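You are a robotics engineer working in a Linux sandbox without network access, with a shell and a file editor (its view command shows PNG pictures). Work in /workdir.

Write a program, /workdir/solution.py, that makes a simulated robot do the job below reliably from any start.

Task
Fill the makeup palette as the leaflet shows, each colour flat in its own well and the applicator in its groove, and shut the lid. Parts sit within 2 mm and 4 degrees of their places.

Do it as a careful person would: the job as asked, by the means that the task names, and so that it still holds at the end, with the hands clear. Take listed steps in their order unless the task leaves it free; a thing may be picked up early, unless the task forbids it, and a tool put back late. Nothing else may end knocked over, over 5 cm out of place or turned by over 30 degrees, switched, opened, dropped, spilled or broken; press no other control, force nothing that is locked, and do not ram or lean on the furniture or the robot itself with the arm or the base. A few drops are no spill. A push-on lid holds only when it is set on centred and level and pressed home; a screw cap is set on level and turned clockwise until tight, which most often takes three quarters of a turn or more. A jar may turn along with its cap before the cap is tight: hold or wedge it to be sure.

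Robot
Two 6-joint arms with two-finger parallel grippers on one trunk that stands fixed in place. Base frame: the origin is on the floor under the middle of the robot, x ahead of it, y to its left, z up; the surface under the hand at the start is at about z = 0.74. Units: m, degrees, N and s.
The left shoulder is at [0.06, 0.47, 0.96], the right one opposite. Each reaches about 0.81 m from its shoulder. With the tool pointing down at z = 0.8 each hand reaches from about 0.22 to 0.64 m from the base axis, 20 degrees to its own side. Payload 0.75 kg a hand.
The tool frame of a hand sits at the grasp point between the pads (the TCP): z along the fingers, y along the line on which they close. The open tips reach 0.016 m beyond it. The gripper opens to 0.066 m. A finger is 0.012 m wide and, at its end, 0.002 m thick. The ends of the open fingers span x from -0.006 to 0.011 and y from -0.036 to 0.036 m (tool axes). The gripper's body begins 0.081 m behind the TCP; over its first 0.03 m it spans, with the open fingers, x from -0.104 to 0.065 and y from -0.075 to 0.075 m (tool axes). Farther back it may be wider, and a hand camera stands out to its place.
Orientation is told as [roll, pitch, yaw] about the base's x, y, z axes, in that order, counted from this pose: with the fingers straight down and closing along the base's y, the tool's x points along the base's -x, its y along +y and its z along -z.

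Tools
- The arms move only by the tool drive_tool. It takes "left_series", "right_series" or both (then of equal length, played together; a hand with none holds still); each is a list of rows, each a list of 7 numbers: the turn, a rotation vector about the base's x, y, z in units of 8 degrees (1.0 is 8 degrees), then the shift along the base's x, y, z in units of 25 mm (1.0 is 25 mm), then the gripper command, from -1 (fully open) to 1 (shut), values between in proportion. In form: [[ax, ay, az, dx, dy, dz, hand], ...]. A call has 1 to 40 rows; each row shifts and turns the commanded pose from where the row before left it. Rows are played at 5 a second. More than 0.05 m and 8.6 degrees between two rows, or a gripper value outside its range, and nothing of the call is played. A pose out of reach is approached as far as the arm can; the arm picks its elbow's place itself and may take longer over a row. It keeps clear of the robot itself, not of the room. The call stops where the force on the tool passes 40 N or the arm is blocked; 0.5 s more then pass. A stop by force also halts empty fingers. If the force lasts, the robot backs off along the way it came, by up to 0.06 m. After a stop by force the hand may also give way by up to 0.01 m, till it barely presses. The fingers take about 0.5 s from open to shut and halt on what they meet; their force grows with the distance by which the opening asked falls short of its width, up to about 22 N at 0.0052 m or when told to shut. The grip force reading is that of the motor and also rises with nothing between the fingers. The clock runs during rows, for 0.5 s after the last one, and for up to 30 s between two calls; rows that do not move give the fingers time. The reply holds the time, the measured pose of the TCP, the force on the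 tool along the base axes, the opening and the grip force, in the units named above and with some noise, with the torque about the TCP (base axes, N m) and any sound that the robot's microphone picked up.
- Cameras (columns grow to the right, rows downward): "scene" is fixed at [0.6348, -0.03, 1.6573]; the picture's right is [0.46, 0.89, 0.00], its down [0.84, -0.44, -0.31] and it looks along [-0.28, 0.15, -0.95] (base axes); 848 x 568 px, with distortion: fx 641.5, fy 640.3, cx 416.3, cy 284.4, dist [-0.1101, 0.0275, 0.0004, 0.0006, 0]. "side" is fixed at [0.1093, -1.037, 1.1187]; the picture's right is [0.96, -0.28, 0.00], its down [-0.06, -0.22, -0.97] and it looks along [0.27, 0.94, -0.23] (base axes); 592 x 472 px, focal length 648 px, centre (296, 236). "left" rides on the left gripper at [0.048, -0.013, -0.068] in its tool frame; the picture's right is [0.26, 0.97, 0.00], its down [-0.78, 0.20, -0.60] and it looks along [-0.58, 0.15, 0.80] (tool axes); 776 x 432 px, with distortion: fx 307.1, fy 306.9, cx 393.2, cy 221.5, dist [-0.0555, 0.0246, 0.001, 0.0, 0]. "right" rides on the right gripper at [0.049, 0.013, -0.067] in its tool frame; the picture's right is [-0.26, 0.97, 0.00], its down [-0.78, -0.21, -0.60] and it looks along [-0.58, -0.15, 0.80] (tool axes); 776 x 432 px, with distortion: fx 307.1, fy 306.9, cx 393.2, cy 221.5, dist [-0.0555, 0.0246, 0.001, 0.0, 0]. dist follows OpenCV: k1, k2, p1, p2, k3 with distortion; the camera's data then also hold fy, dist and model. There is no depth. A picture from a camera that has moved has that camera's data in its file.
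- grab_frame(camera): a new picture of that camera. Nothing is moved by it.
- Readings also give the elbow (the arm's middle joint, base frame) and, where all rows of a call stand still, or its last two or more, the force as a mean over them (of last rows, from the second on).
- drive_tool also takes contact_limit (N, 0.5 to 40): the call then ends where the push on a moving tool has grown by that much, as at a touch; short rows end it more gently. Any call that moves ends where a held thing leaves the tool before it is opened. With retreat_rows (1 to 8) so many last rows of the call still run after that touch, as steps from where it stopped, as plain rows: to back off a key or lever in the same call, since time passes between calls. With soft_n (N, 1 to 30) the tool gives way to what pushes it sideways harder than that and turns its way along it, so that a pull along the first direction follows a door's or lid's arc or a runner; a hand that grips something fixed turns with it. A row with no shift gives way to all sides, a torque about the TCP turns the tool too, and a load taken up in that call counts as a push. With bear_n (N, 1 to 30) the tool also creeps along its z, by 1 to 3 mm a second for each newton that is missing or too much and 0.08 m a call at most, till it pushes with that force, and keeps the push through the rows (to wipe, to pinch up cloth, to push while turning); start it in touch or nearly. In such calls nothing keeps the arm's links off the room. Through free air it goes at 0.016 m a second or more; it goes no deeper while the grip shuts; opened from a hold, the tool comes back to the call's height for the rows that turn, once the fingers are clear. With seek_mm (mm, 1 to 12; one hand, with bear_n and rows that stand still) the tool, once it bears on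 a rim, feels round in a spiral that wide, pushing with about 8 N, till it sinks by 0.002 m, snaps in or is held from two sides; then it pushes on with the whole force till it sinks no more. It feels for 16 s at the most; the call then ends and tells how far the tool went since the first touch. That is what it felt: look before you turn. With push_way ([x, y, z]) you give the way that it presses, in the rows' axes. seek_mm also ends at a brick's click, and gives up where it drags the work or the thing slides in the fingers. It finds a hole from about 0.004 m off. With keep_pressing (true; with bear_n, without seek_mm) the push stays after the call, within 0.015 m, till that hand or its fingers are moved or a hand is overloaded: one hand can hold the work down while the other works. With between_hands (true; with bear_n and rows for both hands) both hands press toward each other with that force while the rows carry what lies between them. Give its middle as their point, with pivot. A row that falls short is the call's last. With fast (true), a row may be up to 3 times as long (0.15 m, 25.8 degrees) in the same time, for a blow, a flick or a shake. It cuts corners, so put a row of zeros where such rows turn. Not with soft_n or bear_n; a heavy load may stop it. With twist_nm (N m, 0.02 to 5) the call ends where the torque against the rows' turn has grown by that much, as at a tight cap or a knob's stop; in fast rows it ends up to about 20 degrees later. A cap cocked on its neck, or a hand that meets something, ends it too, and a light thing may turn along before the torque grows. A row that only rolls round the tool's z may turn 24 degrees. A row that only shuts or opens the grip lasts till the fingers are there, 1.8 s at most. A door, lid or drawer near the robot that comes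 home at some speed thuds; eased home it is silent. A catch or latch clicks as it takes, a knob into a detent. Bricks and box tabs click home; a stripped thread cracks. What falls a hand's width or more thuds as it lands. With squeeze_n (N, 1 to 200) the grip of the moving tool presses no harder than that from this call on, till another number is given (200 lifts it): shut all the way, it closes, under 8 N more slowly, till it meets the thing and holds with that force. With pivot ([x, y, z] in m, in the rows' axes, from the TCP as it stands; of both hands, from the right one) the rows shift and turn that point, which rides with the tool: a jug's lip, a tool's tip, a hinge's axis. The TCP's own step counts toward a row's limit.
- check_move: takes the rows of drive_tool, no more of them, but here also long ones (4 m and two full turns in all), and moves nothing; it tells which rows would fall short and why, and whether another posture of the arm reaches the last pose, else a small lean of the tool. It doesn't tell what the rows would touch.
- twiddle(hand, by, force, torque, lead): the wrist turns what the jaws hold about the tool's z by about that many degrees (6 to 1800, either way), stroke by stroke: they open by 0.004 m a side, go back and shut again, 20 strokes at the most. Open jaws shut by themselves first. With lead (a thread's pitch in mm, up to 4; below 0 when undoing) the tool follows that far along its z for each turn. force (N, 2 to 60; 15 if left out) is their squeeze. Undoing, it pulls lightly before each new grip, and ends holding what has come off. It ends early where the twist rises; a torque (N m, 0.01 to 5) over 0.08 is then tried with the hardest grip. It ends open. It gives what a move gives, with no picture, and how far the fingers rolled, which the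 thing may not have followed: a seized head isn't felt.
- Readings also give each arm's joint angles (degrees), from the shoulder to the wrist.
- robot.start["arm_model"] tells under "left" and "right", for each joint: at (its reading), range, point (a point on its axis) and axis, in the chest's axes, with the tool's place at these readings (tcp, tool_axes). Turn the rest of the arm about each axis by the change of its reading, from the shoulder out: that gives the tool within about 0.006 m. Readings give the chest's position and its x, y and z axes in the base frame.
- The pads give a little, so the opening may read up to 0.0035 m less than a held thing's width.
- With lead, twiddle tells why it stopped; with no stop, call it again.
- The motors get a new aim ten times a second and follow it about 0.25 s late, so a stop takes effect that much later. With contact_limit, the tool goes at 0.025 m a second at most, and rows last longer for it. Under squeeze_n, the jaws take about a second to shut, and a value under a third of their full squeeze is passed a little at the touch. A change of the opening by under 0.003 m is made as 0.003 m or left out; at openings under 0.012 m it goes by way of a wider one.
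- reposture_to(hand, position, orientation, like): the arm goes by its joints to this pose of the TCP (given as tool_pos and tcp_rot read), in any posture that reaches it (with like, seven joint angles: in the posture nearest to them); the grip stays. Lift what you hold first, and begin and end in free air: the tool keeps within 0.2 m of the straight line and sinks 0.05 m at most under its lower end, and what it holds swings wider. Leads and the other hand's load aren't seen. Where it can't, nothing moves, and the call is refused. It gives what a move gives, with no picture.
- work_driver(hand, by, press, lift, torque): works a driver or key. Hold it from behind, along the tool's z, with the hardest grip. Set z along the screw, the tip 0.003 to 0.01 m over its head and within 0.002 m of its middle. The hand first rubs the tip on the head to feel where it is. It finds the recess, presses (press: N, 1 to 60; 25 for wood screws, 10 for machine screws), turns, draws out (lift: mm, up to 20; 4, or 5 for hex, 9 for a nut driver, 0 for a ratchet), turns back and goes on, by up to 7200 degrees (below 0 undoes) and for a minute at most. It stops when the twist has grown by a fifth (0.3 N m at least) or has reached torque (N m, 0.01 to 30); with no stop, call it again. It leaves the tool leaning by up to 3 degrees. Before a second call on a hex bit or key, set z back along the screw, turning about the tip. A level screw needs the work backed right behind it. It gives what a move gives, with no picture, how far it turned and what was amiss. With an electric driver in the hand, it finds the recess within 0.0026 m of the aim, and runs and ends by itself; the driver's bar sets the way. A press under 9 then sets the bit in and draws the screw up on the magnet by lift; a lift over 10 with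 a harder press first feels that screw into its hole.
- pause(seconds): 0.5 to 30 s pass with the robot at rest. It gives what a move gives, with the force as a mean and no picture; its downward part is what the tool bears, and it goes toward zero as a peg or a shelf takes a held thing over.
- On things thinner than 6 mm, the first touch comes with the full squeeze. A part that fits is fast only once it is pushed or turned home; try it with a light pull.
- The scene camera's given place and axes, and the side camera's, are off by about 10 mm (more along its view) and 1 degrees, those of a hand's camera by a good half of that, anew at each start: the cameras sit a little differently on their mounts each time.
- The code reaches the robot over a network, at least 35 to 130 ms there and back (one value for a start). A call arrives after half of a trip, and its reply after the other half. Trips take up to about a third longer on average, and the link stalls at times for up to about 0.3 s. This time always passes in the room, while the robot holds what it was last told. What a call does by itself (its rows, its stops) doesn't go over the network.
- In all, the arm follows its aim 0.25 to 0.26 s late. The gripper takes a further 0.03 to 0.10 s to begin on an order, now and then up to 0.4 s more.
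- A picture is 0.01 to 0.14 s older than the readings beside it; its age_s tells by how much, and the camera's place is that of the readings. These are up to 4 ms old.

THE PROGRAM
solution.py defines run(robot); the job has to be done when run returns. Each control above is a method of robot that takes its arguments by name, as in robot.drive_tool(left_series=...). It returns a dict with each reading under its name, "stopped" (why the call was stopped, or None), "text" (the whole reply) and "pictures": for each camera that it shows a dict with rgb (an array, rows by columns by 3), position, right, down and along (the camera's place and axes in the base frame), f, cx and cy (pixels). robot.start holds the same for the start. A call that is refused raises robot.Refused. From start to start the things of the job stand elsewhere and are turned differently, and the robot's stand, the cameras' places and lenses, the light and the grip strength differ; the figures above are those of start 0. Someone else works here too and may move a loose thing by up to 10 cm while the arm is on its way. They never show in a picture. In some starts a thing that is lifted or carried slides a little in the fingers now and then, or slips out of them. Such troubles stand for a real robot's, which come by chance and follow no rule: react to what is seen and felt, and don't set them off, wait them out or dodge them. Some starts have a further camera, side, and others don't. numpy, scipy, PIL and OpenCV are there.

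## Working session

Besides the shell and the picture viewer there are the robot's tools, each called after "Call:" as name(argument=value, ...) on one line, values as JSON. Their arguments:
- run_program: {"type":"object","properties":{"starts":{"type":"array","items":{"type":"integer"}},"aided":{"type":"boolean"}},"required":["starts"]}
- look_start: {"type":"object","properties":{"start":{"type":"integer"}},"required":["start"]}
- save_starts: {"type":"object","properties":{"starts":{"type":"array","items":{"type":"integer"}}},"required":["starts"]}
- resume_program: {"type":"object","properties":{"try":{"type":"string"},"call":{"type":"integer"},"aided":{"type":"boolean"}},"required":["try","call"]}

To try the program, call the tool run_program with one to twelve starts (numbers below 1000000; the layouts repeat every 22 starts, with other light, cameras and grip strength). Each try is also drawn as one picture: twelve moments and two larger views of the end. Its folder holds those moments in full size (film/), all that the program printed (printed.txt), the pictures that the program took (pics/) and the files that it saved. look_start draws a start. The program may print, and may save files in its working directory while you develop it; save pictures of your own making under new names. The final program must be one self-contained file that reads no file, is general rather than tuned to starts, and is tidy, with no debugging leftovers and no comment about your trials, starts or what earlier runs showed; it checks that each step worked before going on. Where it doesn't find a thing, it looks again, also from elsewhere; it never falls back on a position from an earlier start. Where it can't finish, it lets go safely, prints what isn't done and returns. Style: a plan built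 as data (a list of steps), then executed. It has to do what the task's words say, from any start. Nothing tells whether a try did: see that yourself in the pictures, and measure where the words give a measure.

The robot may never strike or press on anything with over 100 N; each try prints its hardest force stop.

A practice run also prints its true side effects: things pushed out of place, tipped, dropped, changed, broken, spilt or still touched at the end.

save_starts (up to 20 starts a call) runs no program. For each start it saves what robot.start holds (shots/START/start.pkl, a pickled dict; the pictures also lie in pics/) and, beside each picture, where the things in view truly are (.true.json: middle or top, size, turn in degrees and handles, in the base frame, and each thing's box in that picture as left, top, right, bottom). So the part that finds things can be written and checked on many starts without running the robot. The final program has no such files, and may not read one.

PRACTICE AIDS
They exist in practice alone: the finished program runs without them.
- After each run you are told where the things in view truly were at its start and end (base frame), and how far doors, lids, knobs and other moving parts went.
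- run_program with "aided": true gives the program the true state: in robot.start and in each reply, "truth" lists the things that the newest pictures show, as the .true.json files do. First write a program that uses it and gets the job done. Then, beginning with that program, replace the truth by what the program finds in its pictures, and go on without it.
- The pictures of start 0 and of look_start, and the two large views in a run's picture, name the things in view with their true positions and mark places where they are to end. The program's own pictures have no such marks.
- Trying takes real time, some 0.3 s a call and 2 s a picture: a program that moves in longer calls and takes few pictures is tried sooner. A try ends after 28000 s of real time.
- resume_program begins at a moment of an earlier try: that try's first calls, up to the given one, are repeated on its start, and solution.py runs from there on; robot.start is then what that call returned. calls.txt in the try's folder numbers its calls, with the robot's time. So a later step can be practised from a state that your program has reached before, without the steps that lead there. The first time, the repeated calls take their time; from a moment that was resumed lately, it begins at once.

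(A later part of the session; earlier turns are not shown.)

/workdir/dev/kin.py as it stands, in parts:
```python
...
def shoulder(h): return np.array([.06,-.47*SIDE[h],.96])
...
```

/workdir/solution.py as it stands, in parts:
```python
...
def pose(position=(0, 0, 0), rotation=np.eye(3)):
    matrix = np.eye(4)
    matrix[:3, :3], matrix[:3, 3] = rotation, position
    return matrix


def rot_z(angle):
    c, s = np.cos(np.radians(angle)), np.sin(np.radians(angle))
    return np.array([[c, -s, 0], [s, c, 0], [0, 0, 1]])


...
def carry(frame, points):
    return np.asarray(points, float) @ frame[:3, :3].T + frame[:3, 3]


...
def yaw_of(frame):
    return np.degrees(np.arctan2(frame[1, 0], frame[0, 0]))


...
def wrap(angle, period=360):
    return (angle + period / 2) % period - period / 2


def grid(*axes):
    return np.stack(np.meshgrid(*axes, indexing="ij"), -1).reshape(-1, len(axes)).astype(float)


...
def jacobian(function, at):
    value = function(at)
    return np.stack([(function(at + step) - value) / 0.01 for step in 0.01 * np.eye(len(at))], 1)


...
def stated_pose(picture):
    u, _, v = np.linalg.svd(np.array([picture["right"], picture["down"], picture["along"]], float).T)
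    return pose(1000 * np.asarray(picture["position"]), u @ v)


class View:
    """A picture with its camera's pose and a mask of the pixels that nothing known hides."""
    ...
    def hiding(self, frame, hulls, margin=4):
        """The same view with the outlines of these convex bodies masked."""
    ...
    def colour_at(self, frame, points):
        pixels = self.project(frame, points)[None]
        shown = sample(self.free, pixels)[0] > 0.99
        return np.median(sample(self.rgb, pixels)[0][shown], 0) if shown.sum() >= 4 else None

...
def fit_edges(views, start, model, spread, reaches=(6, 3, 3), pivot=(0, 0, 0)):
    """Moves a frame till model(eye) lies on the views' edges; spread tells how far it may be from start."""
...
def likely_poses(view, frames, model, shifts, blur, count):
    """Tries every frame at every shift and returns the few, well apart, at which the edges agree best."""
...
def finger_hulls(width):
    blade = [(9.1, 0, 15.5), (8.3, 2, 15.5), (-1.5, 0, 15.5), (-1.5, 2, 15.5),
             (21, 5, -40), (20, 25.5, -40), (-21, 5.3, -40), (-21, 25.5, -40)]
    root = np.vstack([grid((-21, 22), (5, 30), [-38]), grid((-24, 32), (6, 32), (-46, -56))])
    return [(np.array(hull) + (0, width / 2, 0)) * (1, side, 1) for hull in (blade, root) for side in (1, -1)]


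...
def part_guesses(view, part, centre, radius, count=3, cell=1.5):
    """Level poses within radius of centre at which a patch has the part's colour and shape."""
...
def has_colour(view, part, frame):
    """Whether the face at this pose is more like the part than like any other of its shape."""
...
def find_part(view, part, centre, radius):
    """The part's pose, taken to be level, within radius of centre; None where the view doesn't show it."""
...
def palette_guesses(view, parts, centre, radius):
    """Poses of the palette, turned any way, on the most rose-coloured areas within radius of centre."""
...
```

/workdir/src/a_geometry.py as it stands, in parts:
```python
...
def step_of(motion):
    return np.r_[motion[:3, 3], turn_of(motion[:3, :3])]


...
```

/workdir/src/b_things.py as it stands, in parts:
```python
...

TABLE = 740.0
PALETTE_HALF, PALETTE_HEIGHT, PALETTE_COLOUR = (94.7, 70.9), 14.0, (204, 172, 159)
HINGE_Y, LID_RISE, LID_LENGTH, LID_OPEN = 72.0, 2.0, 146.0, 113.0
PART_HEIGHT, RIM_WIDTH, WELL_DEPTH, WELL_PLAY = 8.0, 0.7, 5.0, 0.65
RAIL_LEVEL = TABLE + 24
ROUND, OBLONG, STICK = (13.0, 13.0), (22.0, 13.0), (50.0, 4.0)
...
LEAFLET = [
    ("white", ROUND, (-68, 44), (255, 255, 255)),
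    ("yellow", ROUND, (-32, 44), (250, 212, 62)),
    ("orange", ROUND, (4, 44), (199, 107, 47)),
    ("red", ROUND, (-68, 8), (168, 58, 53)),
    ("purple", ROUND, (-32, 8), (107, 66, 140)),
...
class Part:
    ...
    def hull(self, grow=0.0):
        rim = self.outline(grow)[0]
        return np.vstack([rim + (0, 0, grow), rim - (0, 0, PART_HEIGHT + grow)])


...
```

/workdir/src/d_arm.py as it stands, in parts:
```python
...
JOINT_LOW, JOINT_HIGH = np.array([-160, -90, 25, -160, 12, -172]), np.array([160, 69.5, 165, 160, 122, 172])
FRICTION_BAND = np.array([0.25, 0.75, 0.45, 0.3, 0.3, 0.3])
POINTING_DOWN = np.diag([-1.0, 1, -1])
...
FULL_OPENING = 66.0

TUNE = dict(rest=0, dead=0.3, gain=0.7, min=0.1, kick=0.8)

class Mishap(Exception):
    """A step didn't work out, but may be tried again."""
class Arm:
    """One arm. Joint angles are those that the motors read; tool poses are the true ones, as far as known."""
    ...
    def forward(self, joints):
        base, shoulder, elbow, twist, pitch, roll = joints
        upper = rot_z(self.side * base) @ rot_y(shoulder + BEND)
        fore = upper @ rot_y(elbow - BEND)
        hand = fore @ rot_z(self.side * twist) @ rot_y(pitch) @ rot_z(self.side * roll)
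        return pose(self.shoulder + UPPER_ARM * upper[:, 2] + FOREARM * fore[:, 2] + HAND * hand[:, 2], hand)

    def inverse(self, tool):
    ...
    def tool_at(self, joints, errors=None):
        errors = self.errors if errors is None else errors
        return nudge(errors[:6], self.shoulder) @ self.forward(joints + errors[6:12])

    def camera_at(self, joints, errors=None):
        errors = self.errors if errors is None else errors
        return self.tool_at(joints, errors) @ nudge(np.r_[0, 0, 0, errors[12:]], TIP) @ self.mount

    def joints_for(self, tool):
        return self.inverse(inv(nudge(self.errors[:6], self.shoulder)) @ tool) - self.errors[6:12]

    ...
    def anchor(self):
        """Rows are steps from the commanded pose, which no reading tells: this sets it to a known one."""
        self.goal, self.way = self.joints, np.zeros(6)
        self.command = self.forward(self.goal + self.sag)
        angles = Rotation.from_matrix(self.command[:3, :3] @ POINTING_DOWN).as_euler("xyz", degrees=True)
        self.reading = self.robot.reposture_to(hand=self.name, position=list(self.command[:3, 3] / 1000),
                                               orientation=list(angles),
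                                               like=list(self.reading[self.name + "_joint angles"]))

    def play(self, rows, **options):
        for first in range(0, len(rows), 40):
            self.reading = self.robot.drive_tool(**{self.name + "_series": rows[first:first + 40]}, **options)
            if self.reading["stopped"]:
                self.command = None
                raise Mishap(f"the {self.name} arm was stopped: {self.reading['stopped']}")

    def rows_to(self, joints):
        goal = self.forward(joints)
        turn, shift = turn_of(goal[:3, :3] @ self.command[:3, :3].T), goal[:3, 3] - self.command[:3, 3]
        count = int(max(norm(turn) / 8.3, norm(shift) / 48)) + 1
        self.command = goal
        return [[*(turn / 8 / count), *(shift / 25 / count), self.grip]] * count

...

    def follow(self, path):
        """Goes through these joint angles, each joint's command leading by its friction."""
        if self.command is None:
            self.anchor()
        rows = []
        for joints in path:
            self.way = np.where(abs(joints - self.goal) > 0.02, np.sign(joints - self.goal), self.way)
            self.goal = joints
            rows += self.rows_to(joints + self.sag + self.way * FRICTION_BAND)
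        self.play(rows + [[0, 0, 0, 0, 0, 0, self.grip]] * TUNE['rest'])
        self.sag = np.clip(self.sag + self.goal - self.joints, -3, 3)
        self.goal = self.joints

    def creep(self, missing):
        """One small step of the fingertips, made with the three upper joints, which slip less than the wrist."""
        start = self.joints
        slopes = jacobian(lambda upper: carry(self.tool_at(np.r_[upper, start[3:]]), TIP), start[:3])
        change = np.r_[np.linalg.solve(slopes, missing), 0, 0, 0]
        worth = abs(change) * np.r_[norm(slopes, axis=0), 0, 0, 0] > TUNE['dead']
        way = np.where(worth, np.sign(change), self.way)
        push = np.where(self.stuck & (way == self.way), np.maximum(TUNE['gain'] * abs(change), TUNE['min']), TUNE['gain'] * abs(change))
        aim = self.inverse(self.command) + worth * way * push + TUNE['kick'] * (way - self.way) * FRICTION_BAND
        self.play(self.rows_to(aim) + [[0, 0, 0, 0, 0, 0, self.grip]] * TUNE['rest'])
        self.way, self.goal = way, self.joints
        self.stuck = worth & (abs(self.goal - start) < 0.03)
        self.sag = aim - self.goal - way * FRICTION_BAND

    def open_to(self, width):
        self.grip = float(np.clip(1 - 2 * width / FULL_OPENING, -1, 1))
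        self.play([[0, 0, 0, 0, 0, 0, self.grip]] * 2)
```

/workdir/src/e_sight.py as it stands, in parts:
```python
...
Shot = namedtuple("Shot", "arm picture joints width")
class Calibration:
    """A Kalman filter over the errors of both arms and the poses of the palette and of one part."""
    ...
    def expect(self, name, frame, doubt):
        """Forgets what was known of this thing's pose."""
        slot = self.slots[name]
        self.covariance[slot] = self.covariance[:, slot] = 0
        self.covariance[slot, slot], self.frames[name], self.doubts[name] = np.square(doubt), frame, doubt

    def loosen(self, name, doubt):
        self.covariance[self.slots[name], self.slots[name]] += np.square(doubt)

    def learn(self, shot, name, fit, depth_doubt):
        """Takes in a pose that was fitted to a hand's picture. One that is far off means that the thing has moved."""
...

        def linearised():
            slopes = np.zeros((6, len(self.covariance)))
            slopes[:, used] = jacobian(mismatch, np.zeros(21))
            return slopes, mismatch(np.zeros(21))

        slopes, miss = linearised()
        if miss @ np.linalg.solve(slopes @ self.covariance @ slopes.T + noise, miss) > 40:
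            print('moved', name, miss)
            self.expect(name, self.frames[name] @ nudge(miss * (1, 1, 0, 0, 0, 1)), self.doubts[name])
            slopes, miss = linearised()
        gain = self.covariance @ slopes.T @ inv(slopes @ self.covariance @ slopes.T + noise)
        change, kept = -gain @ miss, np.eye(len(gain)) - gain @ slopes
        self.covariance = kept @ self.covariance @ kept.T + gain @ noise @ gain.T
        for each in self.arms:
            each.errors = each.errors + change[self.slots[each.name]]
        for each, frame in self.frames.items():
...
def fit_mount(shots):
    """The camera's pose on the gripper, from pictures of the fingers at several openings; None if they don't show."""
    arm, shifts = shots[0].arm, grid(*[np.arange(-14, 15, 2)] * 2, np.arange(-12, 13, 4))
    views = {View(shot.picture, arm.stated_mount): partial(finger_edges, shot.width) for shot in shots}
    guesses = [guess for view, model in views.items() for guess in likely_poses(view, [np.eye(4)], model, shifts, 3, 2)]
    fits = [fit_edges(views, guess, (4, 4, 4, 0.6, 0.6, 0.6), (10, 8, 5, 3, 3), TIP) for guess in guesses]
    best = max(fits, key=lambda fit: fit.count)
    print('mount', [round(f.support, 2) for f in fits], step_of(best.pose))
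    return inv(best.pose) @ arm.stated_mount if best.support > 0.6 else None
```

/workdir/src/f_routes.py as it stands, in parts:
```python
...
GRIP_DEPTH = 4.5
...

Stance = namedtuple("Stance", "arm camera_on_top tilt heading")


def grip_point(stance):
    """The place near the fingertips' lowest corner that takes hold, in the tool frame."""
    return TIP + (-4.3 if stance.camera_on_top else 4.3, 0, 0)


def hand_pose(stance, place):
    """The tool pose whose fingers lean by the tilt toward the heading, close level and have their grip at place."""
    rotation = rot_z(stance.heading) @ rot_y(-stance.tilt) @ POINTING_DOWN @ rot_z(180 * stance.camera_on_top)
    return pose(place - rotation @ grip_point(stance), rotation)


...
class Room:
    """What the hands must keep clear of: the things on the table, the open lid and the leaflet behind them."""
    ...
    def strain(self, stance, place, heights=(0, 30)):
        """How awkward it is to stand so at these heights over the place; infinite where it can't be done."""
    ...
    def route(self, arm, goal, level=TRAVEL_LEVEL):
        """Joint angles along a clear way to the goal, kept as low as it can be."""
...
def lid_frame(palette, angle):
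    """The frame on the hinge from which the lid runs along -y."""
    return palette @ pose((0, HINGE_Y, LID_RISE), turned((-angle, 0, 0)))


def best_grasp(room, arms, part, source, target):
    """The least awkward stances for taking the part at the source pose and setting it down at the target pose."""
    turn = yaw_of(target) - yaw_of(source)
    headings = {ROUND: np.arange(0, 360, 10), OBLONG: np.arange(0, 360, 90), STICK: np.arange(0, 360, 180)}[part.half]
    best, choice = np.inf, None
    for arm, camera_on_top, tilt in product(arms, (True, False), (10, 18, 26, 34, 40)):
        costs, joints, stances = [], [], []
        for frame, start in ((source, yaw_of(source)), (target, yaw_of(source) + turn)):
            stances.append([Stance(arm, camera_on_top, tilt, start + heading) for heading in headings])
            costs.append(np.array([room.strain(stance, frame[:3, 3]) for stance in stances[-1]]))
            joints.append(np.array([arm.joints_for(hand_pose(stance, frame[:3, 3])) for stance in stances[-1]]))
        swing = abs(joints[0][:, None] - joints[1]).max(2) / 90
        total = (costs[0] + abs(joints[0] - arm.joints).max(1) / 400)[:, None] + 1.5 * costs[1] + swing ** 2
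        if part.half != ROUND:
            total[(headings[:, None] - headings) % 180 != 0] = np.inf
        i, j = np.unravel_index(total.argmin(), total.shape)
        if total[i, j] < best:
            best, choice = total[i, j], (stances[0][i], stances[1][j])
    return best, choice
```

```bash
cd /workdir; python - <<'E'
s=open('src/d_arm.py').read()
a=s.index("    def follow(self, path):")
s=s[:a]+'''    def follow(self, path):
        """Goes through these joint angles, each joint's command leading by its friction."""
        if self.command is None:
            self.anchor()
        rows, previous = [], self.joints
        for joints in path:
            self.way = np.where(abs(joints - previous) > 0.02, np.sign(joints - previous), self.way)
            rows += self.rows_to(joints + self.sag + self.way * FRICTION_BAND)
            previous = joints
        self.play(rows + self.rest(1))
        short = previous - self.joints
        if abs(short).max() > 4:
            self.command = None
            raise Mishap(f"the {self.name} arm fell short")
        self.sag = np.clip(self.sag + 0.6 * short, -2.5, 2.5)

    def go_straight(self, goal, stride=24):
        self.follow(self.line(self.tool, goal, stride))

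    def creep(self, point, step):
        """A small step of a point on the tool, made with the three upper joints, which slip less than the wrist."""
        start = self.joints
        slopes = jacobian(lambda upper: carry(self.tool_at(np.r_[upper, start[3:]]), point), start[:3])
        change = np.linalg.solve(slopes, step)
        if step[2] <= 0 and change[1] < 0:      # turning the shoulder back would shake the whole arm
            change = np.insert(np.linalg.solve(slopes[:2, ::2], step[:2]), 1, 0)
        change = np.r_[change * (abs(change) * norm(slopes, axis=0) > 0.3), 0, 0, 0]
        way = np.where(change == 0, self.way, np.sign(change))
        push = np.maximum(TUNE['gain'] * abs(change), 0.1 * (self.stuck & (way == self.way))) * np.sign(change)
        aim = self.inverse(self.command) + push + 0.75 * (way - self.way) * FRICTION_BAND
        self.play(self.rows_to(aim) + self.rest(TUNE['rest']))
        self.way, self.stuck = way, (change != 0) & (abs(self.joints - start) < 0.03)

    def sink(self, point, goal, tolerance, gate):
        """Lowers a point on the tool to the goal; from gate above it on, only while it is within tolerance sideways."""
        lowest, idle = np.inf, 0
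        for _ in range(40):
            missing = goal - carry(self.tool, point)
            aligned, height = norm(missing[:2]) < tolerance, -missing[2]
            dbg('sink', missing, level=2)
            idle = 0 if height < lowest - 0.3 else idle + aligned
            lowest = min(lowest, height) if idle == 0 else lowest
            if (height < 0.5 and norm(missing[:2]) < 1.5 * tolerance) or idle > 5:
                break
            drop = np.clip(height, 0, max(1.3, 0.5 * (height - gate))) if aligned or height > gate + 1.5 else 0
            self.creep(point, np.r_[missing[:2], -drop])
        return missing

    def rest(self, count):
        return [[0, 0, 0, 0, 0, 0, self.grip]] * count

    def open_to(self, width, **options):
        self.grip = float(np.clip(1 - 2 * width / FULL_OPENING, -1, 1))
        self.play(self.rest(4), **options)
'''
s=s.replace("        self.goal, self.way = self.joints, np.zeros(6)\n        self.command = self.forward(self.goal + self.sag)","        self.command, self.way = self.forward(self.joints + self.sag), np.zeros(6)")
s=s.replace("TUNE = dict(rest=0, dead=0.3, gain=0.7, min=0.1, kick=0.8)","TUNE = dict(rest=2, gain=0.65)")
s=s.replace("[0.25, 0.75, 0.45, 0.3, 0.3, 0.3]","[0.27, 0.8, 0.5, 0.2, 0.2, 0.2]")
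open('src/d_arm.py','w').write(s)

s=open('src/e_sight.py').read()
s=s.replace("print('moved'","dbg('moved'").replace("print('mount'","dbg('mount'")
s+='''

def levelled(frame, height):
    return pose((*frame[:2, 3], height), rot_z(yaw_of(frame)))


def apart(one, other):
    return norm((one - other)[:2, 3])


class Sight:
    """Takes the pictures and keeps what they have shown."""

    def __init__(self, robot, arms, parts):
        self.robot, self.parts, self.calibration = robot, parts, Calibration(arms)
        self.scene_pose = stated_pose(robot.start["pictures"]["scene"])
        self.gains = {}
        self.palette = None

    def shoot(self, arm):
        picture = self.robot.grab_frame(camera=arm.name)["pictures"][arm.name]
        return Shot(arm, picture, arm.inverse(stated_pose(picture) @ inv(arm.stated_mount)), arm.width)

    def view(self, shot, hidden=()):
        """The view of a hand's camera without the fingers and without these further bodies in the tool frame."""
        view = View(shot.picture, shot.arm.camera_at(shot.joints), self.gains.get(shot.arm.name, np.ones(3)))
        return view.hiding(shot.arm.tool_at(shot.joints), [*finger_hulls(shot.width), *hidden])

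    def balance(self, camera, view, palette):
        """The palette's known colour tells each camera's colour cast."""
        seen = view.colour_at(palette, grid(np.arange(-86, 30, 36), (-46, -10, 26, 62), [0]))
        if camera not in self.gains and seen is not None:
            self.gains[camera] = view.gain * PALETTE_COLOUR / seen

    def best_palette(self, view, guesses, spread, reaches):
        fits = [fit_edges({view: partial(palette_edges, self.parts)}, guess, spread, reaches) for guess in guesses]
        best = max(fits, key=lambda fit: fit.count * fit.support ** 2)
        dbg('palette fit', round(best.support, 2), best.count, level=2)
        return best if best.support > 0.78 and best.count > 70 else None

    def expect_palette(self, frame):
        self.palette = levelled(frame, TABLE + PALETTE_HEIGHT)
        self.calibration.expect("palette", self.palette, (20, 20, 0.3, 0.1, 0.1, 3))

    def scene_view(self, register=False):
        """A view from the scene camera, set right by the palette; finds the palette in it if it can."""
        picture = self.robot.grab_frame(camera="scene")["pictures"]["scene"]
        view = View(picture, self.scene_pose)
        spread = (10, 10, 15, 1, 1, 5) if self.palette is None or register else (10, 10, 1, 0.2, 0.2, 5)
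        searches = palette_guesses(view, self.parts, np.array([*WORK_MIDDLE, TABLE + PALETTE_HEIGHT]), 350)
        fit = next(filter(None, (self.best_palette(view, guesses, spread, (4, 3, 2)) for guesses in searches)), None)
        if fit:
            self.balance("scene", view, fit.pose)
            if self.palette is None or apart(fit.pose, self.palette) > (45 if register else 6):
                register = self.palette is None
                self.expect_palette(fit.pose)
            if register:
                self.scene_pose = self.palette @ inv(fit.pose) @ self.scene_pose
        return View(picture, self.scene_pose, self.gains.get("scene", np.ones(3))), fit is not None

    def see_palette(self, shot, hidden=()):
        """Fits the palette where it is expected, else farther and farther round that."""
        view, expected = self.view(shot, hidden), self.palette
        fit = self.best_palette(view, [expected], (4, 4, 4, 1.5, 1.5, 1.5), (8, 5, 3, 3))
        for reach, swing in ((45, 9), (120, 24)):
            if not fit:
                frames = [expected @ pose(rotation=rot_z(yaw)) for yaw in range(-swing, swing + 1, 3)]
                shifts = grid(*[np.arange(-reach, reach + 1, 3)] * 2, [0])
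                guesses = likely_poses(view, frames, partial(palette_edges, self.parts), shifts, 3.5, 5)
                fit = self.best_palette(view, guesses, (10, 10, 10, 3, 3, 3), (10, 6, 6, 3, 3))
        if not fit:
            raise Mishap("the palette is not where it was")
        self.balance(shot.arm.name, view, fit.pose)
        self.calibration.loosen("palette", (0.2, 0.2, 0, 0, 0, 0.1))
        self.palette = self.calibration.learn(shot, "palette", fit, 0.002)
        dbg('palette', round(fit.support, 2), fit.count, step_of(inv(expected) @ self.palette))

    def see_part(self, shot, part, first):
        """Finds a part that lies at or near where it is expected."""
        view, expected = self.view(shot), part.pose
        finds = (find_part(view, part, expected[:3, 3], radius) for radius in (20, 120))
        found = next((frame for frame in finds if frame is not None), None)
        if found is None:
            part.pose = None
            raise Mishap(f"the {part.name} is not where it was")
        on_rails = abs(found[2, 3] - RAIL_LEVEL) < 5 and abs(expected[2, 3] - RAIL_LEVEL) < 5
        if first:
            start = levelled(found, RAIL_LEVEL if on_rails else found[2, 3])
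            self.calibration.expect("part", start, (20, 20, 0.4 if on_rails else 10, 0.3, 0.3, 20))
        start = pose(found[:3, 3], rot_z(yaw_of(self.calibration.frames["part"]) if part.half == ROUND
                                         else yaw_of(found) + 180 * round(wrap(yaw_of(self.calibration.frames["part"]) - yaw_of(found)) / 180)))
        fit = fit_edges({view: partial(part_edges, part)}, start, (5, 5, 5, 1, 1, 3), (3, 3))
        seen = self.calibration.learn(shot, "part", fit, 0.012)
        part.pose = levelled(self.calibration.frames["part"], self.calibration.frames["part"][2, 3])
        dbg('part', part.name, round(fit.support, 2), 'found', step_of(inv(expected) @ found)[:3], 'residual', step_of(inv(part.pose) @ seen), 'z', part.pose[2, 3])

    def see_held(self, shot, part, expected):
        """The held part's pose in the tool frame. It may have slid and swung, but the pads keep it in their middle."""
        tool, view = shot.arm.tool_at(shot.joints), self.view(shot)
        across = abs(expected[1, :3]) > 0.7
        spread = np.r_[np.where(across, 0.3, (4, 4, 2)), np.where(across, 3, 0.5)]
        starts = [tool @ expected]
        for guess in part_guesses(view, part, starts[0][:3, 3], 15, 1, 1.0):
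            starts.append(pose((guess - starts[0])[:3, 3]) @ starts[0])
        fits = [fit_edges({view: partial(part_edges, part)}, start, spread, (10, 6, 3, 3)) for start in starts]
        best = max(fits, key=lambda fit: fit.count)
        dbg('held', round(best.support, 2), best.count, step_of(inv(tool @ expected) @ best.pose))
        if best.support < 0.55 or not has_colour(view, part, best.pose):
            raise Mishap(f"the {part.name} doesn't show between the fingers")
        return inv(tool) @ best.pose

    def see_seated(self, shot, part):
        """How far the part is off its seat, as a shift and a turn; None if it isn't there."""
        view, seat = self.view(shot), self.palette @ part.seat
        fit = fit_edges({view: partial(part_edges, part)}, seat, (3, 3, 3, 6, 6, 3), (10, 6, 3, 3))
        dbg('seated', part.name, round(fit.support, 2), fit.count, step_of(inv(seat) @ fit.pose))
        return step_of(inv(seat) @ fit.pose) if fit.support > 0.6 and has_colour(view, part, fit.pose) else None
'''
open('src/e_sight.py','w').write(s)
s=open('src/b_things.py').read()
s=s.replace("TABLE = 740.0\n","TABLE, WORK_MIDDLE = 740.0, (470.0, 0.0)\n")
open('src/b_things.py','w').write(s)
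s=open('src/f_routes.py').read()
s=s.replace("    return best, choice","    return Grasp(best, *choice)").replace("best, choice = np.inf, None","best, choice = np.inf, (None, None)").replace('''"arm camera_on_top tilt heading")\n''','''"arm camera_on_top tilt heading")\nGrasp = namedtuple("Grasp", "strain take give")\n''')
open('src/f_routes.py','w').write(s)
E
cat > src/g_job.py <<'E'


# ---------------------------------------------------------------- the job

UP = np.array([0, 0, 1.0])


def width_across(part, frame, heading):
    return 2 * part.half[int(abs(wrap(heading - yaw_of(frame), 180)) < 45)]


class Job:
    def __init__(self, robot):
        self.arms = [Arm(robot, "left"), Arm(robot, "right")]
        self.parts = [Part(*row) for row in LEAFLET]
        self.sight, self.room = Sight(robot, self.arms, self.parts), Room()
        self.parked = set()

    # ---- moving about

    def travel(self, arm, goal):
        """Takes a hand to the goal by a clear way, with the other one out of the way."""
        for other in self.arms:
            if other is not arm:
                self.park(other)
        self.move(arm, goal)

    def move(self, arm, goal):
        if self.sight.palette is not None:
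            self.room.lid = lid_frame(self.sight.palette, LID_OPEN)
        self.parked.discard(arm)
        arm.follow(self.room.route(arm, goal))

    def park(self, arm):
        if arm not in self.parked:
            self.move(arm, hand_pose(Stance(arm, False, 0, 0), np.array([230, arm.shoulder[1], 980])))
            self.parked.add(arm)

    def easiest_stance(self, arms, place, tilts=(18, 26, 34)):
        stances = [Stance(*choice) for choice in product(arms, (True, False), tilts, range(0, 360, 15))]
        costs = [self.room.strain(stance, place, [0]) for stance in stances]
        costs = [cost + abs(s.arm.joints_for(hand_pose(s, place)) - s.arm.joints).max() / 300 for cost, s in zip(costs, stances)]
        if min(costs) == np.inf:
            raise Mishap("no hand reaches there")
        return stances[np.argmin(costs)]

    def hover(self, arms, place, **options):
        stance = self.easiest_stance(arms, place, **options)
        self.travel(stance.arm, hand_pose(stance, place))
        return stance.arm

    # ---- looking

    def survey(self, register=False):
        for arm in self.arms:
            self.park(arm)
        view, found = self.sight.scene_view(register)
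        if not found:
            raise Mishap("the palette is not in sight")
        for part in self.parts:
            if part.seated is None:
                part.pose = find_part(view, part, np.array([*WORK_MIDDLE, RAIL_LEVEL]), 400)
                dbg(part.name, None if part.pose is None else part.pose[:3, 3], level=2)
        self.room.lid = lid_frame(self.sight.palette, LID_OPEN)
        self.room.back = max(part.pose[0, 3] for part in self.parts[:9] if part.pose is not None) + 45

    def calibrate(self, arm):
        """Learns where the camera sits from the fingers, and the joints' errors from looks at the palette."""
        self.hover([arm], self.sight.palette[:3, 3] + (-50, -60 * arm.side, 110), tilts=[26])
        shots = []
        for width in (24, 45, FULL_OPENING):
            arm.open_to(width)
            shots.append(self.sight.shoot(arm))
        mount = fit_mount(shots)
        if mount is None:
            raise Mishap(f"the {arm.name} fingers don't show clearly")
        arm.mount = mount
        self.sight.see_palette(shots[-1])
        for offset, tilt in (((-30, -70 * arm.side, 50), 12), ((-30, -20 * arm.side, 40), 38)):
            self.hover([arm], self.sight.palette[:3, 3] + offset, tilts=[tilt])
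            self.sight.see_palette(self.sight.shoot(arm))

    # ---- the parts

    def fill(self, part):
        if part.pose is None:
            self.survey()
        grasp = self.approach(part)
        held = self.take(part, grasp.take)
        self.insert(part, grasp.give, held)

    def approach(self, part):
        """Brings a hand over the part and returns the grasp that suits where it is seen from there."""
        for _ in range(3):
            planned = part.pose
            grasp = best_grasp(self.room, self.arms, part, planned, self.sight.palette @ part.seat)
            if grasp.take is None:
                raise Mishap(f"no hand can bring the {part.name} to its place")
            dbg('grasp', part.name, grasp.take.arm.name, grasp.take[1:], grasp.give[1:], round(grasp.strain, 1))
            arm = grasp.take.arm
            self.travel(arm, hand_pose(grasp.take, planned[:3, 3] + 30 * UP))
            arm.open_to(width_across(part, planned, grasp.take.heading) + 16)
            self.sight.see_part(self.sight.shoot(arm), part, True)
            turn = 0 if part.half == ROUND else wrap(yaw_of(part.pose) - yaw_of(planned), 180)
            if apart(part.pose, planned) < 12 and abs(turn) < 10:
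                return grasp._replace(take=grasp.take._replace(heading=grasp.take.heading + turn))
        raise Mishap(f"the {part.name} doesn't stay in one place")

    def take(self, part, stance):
        """Picks the part up and returns its pose in the tool frame."""
        arm, point, before = stance.arm, grip_point(stance), part.pose
        arm.go_straight(hand_pose(stance, part.pose[:3, 3] + 7 * UP), 8)
        self.sight.see_part(self.sight.shoot(arm), part, False)
        if apart(part.pose, before) > 8:
            raise Mishap(f"the {part.name} has moved")
        missing = arm.sink(point, part.pose[:3, 3] - GRIP_DEPTH * UP, 1.3, GRIP_DEPTH - 1)
        dbg('at grip', missing)
        width = width_across(part, part.pose, stance.heading)
        arm.open_to(width + 4)
        arm.open_to(0)
        dbg('width', arm.width)
        if not width - 4.5 < arm.width < width + 1.5:
            raise Mishap(f"the fingers missed the {part.name}")
        quarter = 0 if part.half == ROUND else 90 * round(wrap(yaw_of(part.pose) - stance.heading) / 90)
        held = inv(arm.tool) @ pose(part.pose[:3, 3], rot_z(stance.heading + quarter))
        held[1, 3], part.pose = 0, None
        arm.go_straight(pose(22 * UP) @ arm.tool, 8)
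        return held

    def poised(self, part, stance, held, seat, height):
        """The tool pose, as near to the stance as can be, that holds the part at this height over the seat."""
        wanted = yaw_of(hand_pose(stance, UP) @ held)
        yaw = wanted if part.half == ROUND else wanted + wrap(yaw_of(seat) - wanted, 180)
        return pose(seat[:3, 3] + height * UP, rot_z(yaw)) @ inv(held)

    def insert(self, part, stance, held):
        arm = stance.arm
        for height, go in ((WELL_DEPTH + 20, partial(self.travel, arm)), (WELL_DEPTH + 6, partial(arm.go_straight, stride=6))):
            go(self.poised(part, stance, held, self.sight.palette @ part.seat, height))
            shot = self.sight.shoot(arm)
            held = self.sight.see_held(shot, part, held)
            self.sight.see_palette(shot, [carry(held, part.hull(1))])
        base = carry(held, -PART_HEIGHT * UP)
        missing = arm.sink(base, carry(self.sight.palette @ part.well, -2.2 * UP), 0.8, 3)
        dbg('at release', missing)
        arm.open_to(arm.width + 8)
        arm.go_straight(pose(30 * UP) @ arm.tool, 6)
        shot = self.sight.shoot(arm)
        part.seated = part.seat
        self.sight.see_palette(shot)
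        off = self.sight.see_seated(shot, part)
        dbg('truth', part)
E
cat > dev/hook.py <<'E'


import pickle as _pickle, time as _time, traceback as _tb
_LOG=[]
def dbg(*a,level=1):
    if a[0]=='truth':
        p=a[1]; n=p.name if p.half==STICK else p.name+(' eyeshadow pan' if p.half==ROUND else ' pan'); T=ROBOT.truth
        if n not in T or 'makeup palette' not in T: return
        w=T['makeup palette']; W=pose(np.array(w['centre'][:2]+[.754])*1000,rot_z(w['yaw']))@pose((0,-2,0))
        a=('TRUTH',n,carry(inv(W@p.well),np.array(T[n]['centre'])*1000+[0,0,4]),'tilt',T[n].get('tilt'),'yaw',T[n].get('yaw',0)-w['yaw'],'palette',w['centre'],w['yaw'])
    line=f'[{len(ROBOT.log)-1}] '+' '.join(str(x) for x in a); _LOG.append(('  ' if level>1 else '')+line)
    if level<=1: print(line)
class _Logged:
    def __init__(s,r):
        s._r=r; s.start=r.start; s.Refused=r.Refused; s.log=[('start',{},r.start)]; s.truth={}
        s._note(r.start)
    def _note(s,rep):
        for t in rep.get('truth',[]) or []: s.truth[t['name']]=t
    def __getattr__(s,n):
        f=getattr(s._r,n)
        def g(**k):
            rep=f(**k); s._note(rep)
            d={a:b for a,b in rep.items() if a!='text' or rep.get('stopped') or 'heard' in b or 'sound' in b or 'short' in b or 'microphone' in b}
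            if d.get('pictures'): d['pictures']={c:{a:b for a,b in p.items() if a!='rgb'} for c,p in d['pictures'].items()}
            s.log.append((n,k,d))
            if 'text' in d and n!='grab_frame': dbg('TEXT',[l for l in d['text'].split('\n') if not l.startswith(('left_','right_','chest','time_s','truth'))])
            return rep
        return g
_run=run
def run(robot):
    global ROBOT
    ROBOT=r=_Logged(robot); np.set_printoptions(suppress=True,precision=2,linewidth=200,legacy='1.25')
    try: _run(r)
    except Exception: dbg(_tb.format_exc())
    finally:
        r.log[0]=('start',{},{**robot.start,'pictures':{c:{a:b for a,b in p.items() if a!='rgb'} for c,p in robot.start['pictures'].items()}})
        _pickle.dump(r.log,open('log.pkl','wb')); open('debug.txt','w').write('\n'.join(_LOG)); print('calls',len(r.log),'cpu',round(_time.process_time(),1))
E
cat >> dev/lib.py <<'E'
def dbg(*a,level=1):
    if level<=VERBOSE: print(*a)
VERBOSE=0
E
cat > dev/e8.py <<'E'


def run(robot):
    job=Job(robot); job.survey()
    for a in job.arms[::-1]: job.calibrate(a)
    job.survey(True)
    for p in job.parts[:2]+job.parts[9:10]+job.parts[12:]:
        job.fill(p)
E
cat src/[a-z]_*.py dev/e8.py dev/hook.py > solution.py
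```

```text
(no output)
```

Call:
run_program(starts=[0], aided=true)

```text
start 0: the program ran to its end; ended at 153 s after 79 calls; force stops 0; side effects: none; picture: runs/011_start0/film.png
truly, at the start (base frame, m): makeup palette middle [0.458, -0.007, 0.748], turned -91.0 degrees; white eyeshadow pan middle [0.465, 0.16, 0.76], turned -90.0 degrees; yellow eyeshadow pan middle [0.41, 0.16, 0.76], turned -90.0 degrees; orange eyeshadow pan middle [0.52, 0.215, 0.76], turned -90.0 degrees; red eyeshadow pan middle [0.41, 0.27, 0.76], turned -90.0 degrees; purple eyeshadow pan middle [0.52, 0.16, 0.76], turned -90.0 degrees; blue eyeshadow pan middle [0.465, 0.27, 0.76], turned -90.0 degrees; green eyeshadow pan middle [0.41, 0.215, 0.76], turned -90.0 degrees; brown eyeshadow pan middle [0.52, 0.27, 0.76], turned -90.0 degrees; black eyeshadow pan middle [0.465, 0.215, 0.76], turned -90.0 degrees; highlighter pan middle [0.465, -0.17, 0.76], turned -87.0 degrees; blusher pan middle [0.41, -0.17, 0.76], turned -87.0 degrees; bronzer pan middle [0.52, -0.17, 0.76], turned -87.0 degrees; applicator middle [0.465, -0.235, 0.76], turned 0.0 degrees; palette lid middle [0.563, -0.008, 0.82], turned to 112.8 degrees (shut 0.0, open 115.0); blusher board middle [0.465, -0.195, 0.748], turned -90.0 degrees
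truly, at the end (base frame, m): makeup palette middle [0.395, -0.016, 0.748], turned -91.0 degrees; white eyeshadow pan middle [0.437, 0.053, 0.756], turned -115.0 degrees; yellow eyeshadow pan middle [0.41, 0.16, 0.76], turned -90.0 degrees; orange eyeshadow pan middle [0.52, 0.215, 0.76], turned -90.0 degrees; red eyeshadow pan middle [0.41, 0.27, 0.76], turned -90.0 degrees; purple eyeshadow pan middle [0.52, 0.16, 0.76], turned -90.0 degrees; blue eyeshadow pan middle [0.465, 0.27, 0.76], turned -90.0 degrees; green eyeshadow pan middle [0.41, 0.215, 0.76], turned -90.0 degrees; brown eyeshadow pan middle [0.52, 0.27, 0.76], turned -90.0 degrees; black eyeshadow pan middle [0.465, 0.215, 0.76], turned -90.0 degrees; highlighter pan middle [0.465, -0.17, 0.76], turned -87.0 degrees; blusher pan middle [0.41, -0.17, 0.76], turned -87.0 degrees; bronzer pan middle [0.52, -0.17, 0.76], turned -87.0 degrees; applicator middle [0.465, -0.235, 0.76], turned 0.0 degrees; palette lid middle [0.502, -0.017, 0.819], turned to 115.0 degrees (shut 0.0, open 115.0); eyeshadow board middle [0.465, 0.215, 0.748], turned -90.0 degrees
truly, parts that move: palette lid turns from 0 (shut) to 115 (open) degrees: 112.8 at the start, 112.8 to 115 on the way, 115 at the end
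[12] mount [1.0, 1.0, 1.0, 0.6, 1.0, 0.6] [ 5.7   1.88  8.5  -0.34  0.33 -0.46]
[12] palette 1.0 195 [-17.68   2.05   0.43   0.07  -0.01   0.61]
[14] moved palette [  9.19 -63.65   3.83   1.68   1.91   1.05]
[14] palette 0.82 110 [ 23.69 -69.78   1.5    0.3    0.94   5.29]
[16] moved palette [-8.61  5.93  1.43 -0.41  1.53 -0.56]
[16] palette 0.84 230 [-11.98   7.41  -1.79  -0.47  -0.53  -2.42]
[25] mount [1.0, 1.0, 1.0, 1.0, 1.0, 0.56] [3.03 0.35 0.02 0.25 0.17 0.05]
[25] palette 0.99 222 [ 5.07  6.22 -0.02  0.12 -0.25 -0.97]
[27] palette 1.0 157 [-2.44 -0.08 -0.02 -0.02 -0.27 -0.78]
[29] palette 0.98 277 [-0.87  0.26  0.22 -0.07  0.18 -0.44]
[32] grasp white left (True, 34, 20.00721076820134) (True, 34, 0.505373252170287) 1.3
[35] part white 1.0 found [-1.25  1.14 -0.02] residual [-0.    0.   -0.06 -0.15 -0.33  0.  ] z 763.9986916073849
[37] part white 0.98 found [-0.23 -0.05  1.15] residual [-0.13  0.02  0.74 -0.1  -0.22 -0.92] z 764.0661243420798
[46] at grip [ 0.08 -0.73  0.51]
[48] width 24.6
[51] held 0.85 22 [-0.35  0.53 -0.74 -0.06 -2.87 -0.  ]
[51] palette 0.94 95 [-0.49 -0.97 -0.46  0.11 -0.12  0.2 ]
[53] held 0.92 24 [-0.23 -0.21  1.08 -0.1   0.09  0.  ]
[53] palette 0.98 100 [-0.03  0.18 -0.05  0.02  0.06 -0.09]
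[76] at release [-0.36 -0.25 -2.01]
[79] Traceback (most recent call last):
  File "solution.py", line 1092, in run
    try: _run(r)
         ~~~~^^^
  File "solution.py", line 1059, in run
    job.fill(p)
    ~~~~~~~~^^^
  File "solution.py", line 989, in fill
    self.insert(part, grasp.give, held)
    ~~~~~~~~~~~^^^^^^^^^^^^^^^^^^^^^^^^
  File "solution.py", line 1049, in insert
    self.sight.see_palette(shot)
    ~~~~~~~~~~~~~~~~~~~~~~^^^^^^
  File "solution.py", line 751, in see_palette
    raise Mishap("the palette is not where it was")
<run_path>.Mishap: the palette is not where it was

calls 80 cpu 16.5
```

```bash
cd /workdir; d=$(ls -d runs/* | tail -1); cat $d/debug.txt | cut -c1-220
```

```text
  [5] palette fit 1.0 289
  [5] white [454.83 148.73 764.  ]
  [5] yellow [399.59 148.92 764.  ]
  [5] orange [509.9  203.64 764.  ]
  [5] red [399.68 258.78 764.  ]
  [5] purple [509.71 148.61 764.  ]
  [5] blue [454.91 258.61 764.  ]
  [5] green [399.72 203.84 764.  ]
  [5] brown [509.45 258.48 764.  ]
  [5] black [454.55 203.9  764.  ]
  [5] highlighter [ 454.69 -181.3   764.  ]
  [5] blusher [ 399.42 -181.43  764.  ]
  [5] bronzer [ 509.58 -181.4   764.  ]
  [5] applicator [ 454.37 -246.57  764.  ]
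[12] mount [1.0, 1.0, 1.0, 0.6, 1.0, 0.6] [ 5.7   1.88  8.5  -0.34  0.33 -0.46]
  [12] palette fit 0.05 11
  [12] palette fit 1.0 195
[12] palette 1.0 195 [-17.68   2.05   0.43   0.07  -0.01   0.61]
  [14] palette fit 0.03 5
  [14] palette fit 0.54 91
  [14] palette fit 0.82 110
[14] moved palette [  9.19 -63.65   3.83   1.68   1.91   1.05]
[14] palette 0.82 110 [ 23.69 -69.78   1.5    0.3    0.94   5.29]
  [16] palette fit 0.14 39
  [16] palette fit 0.84 230
[16] moved palette [-8.61  5.93  1.43 -0.41  1.53 -0.56]
[16] palette 0.84 230 [-11.98   7.41  -1.79  -0.47  -0.53  -2.42]
[25] mount [1.0, 1.0, 1.0, 1.0, 1.0, 0.56] [3.03 0.35 0.02 0.25 0.17 0.05]
  [25] palette fit 0.1 26
  [25] palette fit 0.99 222
[25] palette 0.99 222 [ 5.07  6.22 -0.02  0.12 -0.25 -0.97]
  [27] palette fit 1.0 157
[27] palette 1.0 157 [-2.44 -0.08 -0.02 -0.02 -0.27 -0.78]
  [29] palette fit 0.98 277
[29] palette 0.98 277 [-0.87  0.26  0.22 -0.07  0.18 -0.44]
  [32] palette fit 1.0 372
  [32] white [460.28 163.24 764.  ]
  [32] yellow [404.92 162.62 764.  ]
  [32] orange [514.4  218.71 764.  ]
  [32] red [403.2  272.32 764.  ]
  [32] purple [515.11 163.89 764.  ]
  [32] blue [458.47 272.77 764.  ]
  [32] green [404.02 217.49 764.  ]
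  [32] brown [513.26 273.26 764.  ]
  [32] black [459.04 218.31 764.  ]
  [32] highlighter [ 465.56 -166.3   764.  ]
  [32] blusher [ 410.13 -167.51  764.  ]
  [32] bronzer [ 520.52 -165.34  764.  ]
  [32] applicator [ 466.1  -231.58  764.  ]
[32] grasp white left (True, 34, 20.00721076820134) (True, 34, 0.505373252170287) 1.3
[35] part white 1.0 found [-1.25  1.14 -0.02] residual [-0.    0.   -0.06 -0.15 -0.33  0.  ] z 763.9986916073849
[37] part white 0.98 found [-0.23 -0.05  1.15] residual [-0.13  0.02  0.74 -0.1  -0.22 -0.92] z 764.0661243420798
  [37] sink [ 1.61 -1.71 -5.32]
  [38] sink [ 0.97 -0.98 -4.8 ]
  [39] sink [ 0.74 -0.8  -4.93]
  [40] sink [-0.39  0.63 -4.4 ]
  [41] sink [-0.82  0.52 -4.03]
  [42] sink [ 0.51 -0.22 -2.55]
  [43] sink [ 1.03 -0.12 -1.04]
  [44] sink [ 0.03 -0.36 -0.86]
  [45] sink [-0.74 -0.22 -0.69]
  [46] sink [ 0.08 -0.73  0.51]
[46] at grip [ 0.08 -0.73  0.51]
[48] width 24.6
[51] held 0.85 22 [-0.35  0.53 -0.74 -0.06 -2.87 -0.  ]
  [51] palette fit 0.94 95
[51] palette 0.94 95 [-0.49 -0.97 -0.46  0.11 -0.12  0.2 ]
[53] held 0.92 24 [-0.23 -0.21  1.08 -0.1   0.09  0.  ]
  [53] palette fit 0.98 100
[53] palette 0.98 100 [-0.03  0.18 -0.05  0.02  0.06 -0.09]
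  [53] sink [ 0.66  0.57 -9.63]
  [54] sink [ 0.46  0.38 -7.62]
  [55] sink [-0.59 -0.64 -5.91]
  [56] sink [-0.16 -0.66 -4.91]
  [57] sink [-0.27 -0.48 -3.52]
  [58] sink [-0.27 -0.38 -3.23]
  [59] sink [-0.36 -0.11 -3.04]
  [60] sink [-0.56 -0.11 -2.93]
  [61] sink [-0.8  -0.14 -2.87]
  [62] sink [-1.2   0.09 -2.65]
  [63] sink [-1.3   0.   -2.45]
  [64] sink [-1.11 -0.32 -2.17]
  [65] sink [-0.96 -0.42 -2.14]
  [66] sink [-0.91 -0.34 -2.17]
  [67] sink [-0.91 -0.32 -2.17]
  [68] sink [-0.91 -0.42 -1.97]
  [69] sink [-0.86 -0.43 -2.  ]
  [70] sink [-0.76 -0.43 -2.  ]
  [71] sink [-0.67 -0.32 -2.  ]
  [72] sink [-0.27 -0.34 -2.11]
  [73] sink [-0.27 -0.34 -2.11]
  [74] sink [-0.27 -0.34 -2.11]
  [75] sink [-0.26 -0.37 -2.02]
  [76] sink [-0.36 -0.25 -2.01]
[76] at release [-0.36 -0.25 -2.01]
  [79] palette fit 0.74 145
  [79] palette fit 0.74 145
  [79] palette fit 0.74 145
[79] Traceback (most recent call last):
  File "solution.py", line 1092, in run
    try: _run(r)
         ~~~~^^^
  File "solution.py", line 1059, in run
    job.fill(p)
    ~~~~~~~~^^^
  File "solution.py", line 989, in fill
    self.insert(part, grasp.give, held)
    ~~~~~~~~~~~^^^^^^^^^^^^^^^^^^^^^^^^
  File "solution.py", line 1049, in insert
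    self.sight.see_palette(shot)
    ~~~~~~~~~~~~~~~~~~~~~~^^^^^^
  File "solution.py", line 751, in see_palette
    raise Mishap("the palette is not where it was")
<run_path>.Mishap: the palette is not where it was
```

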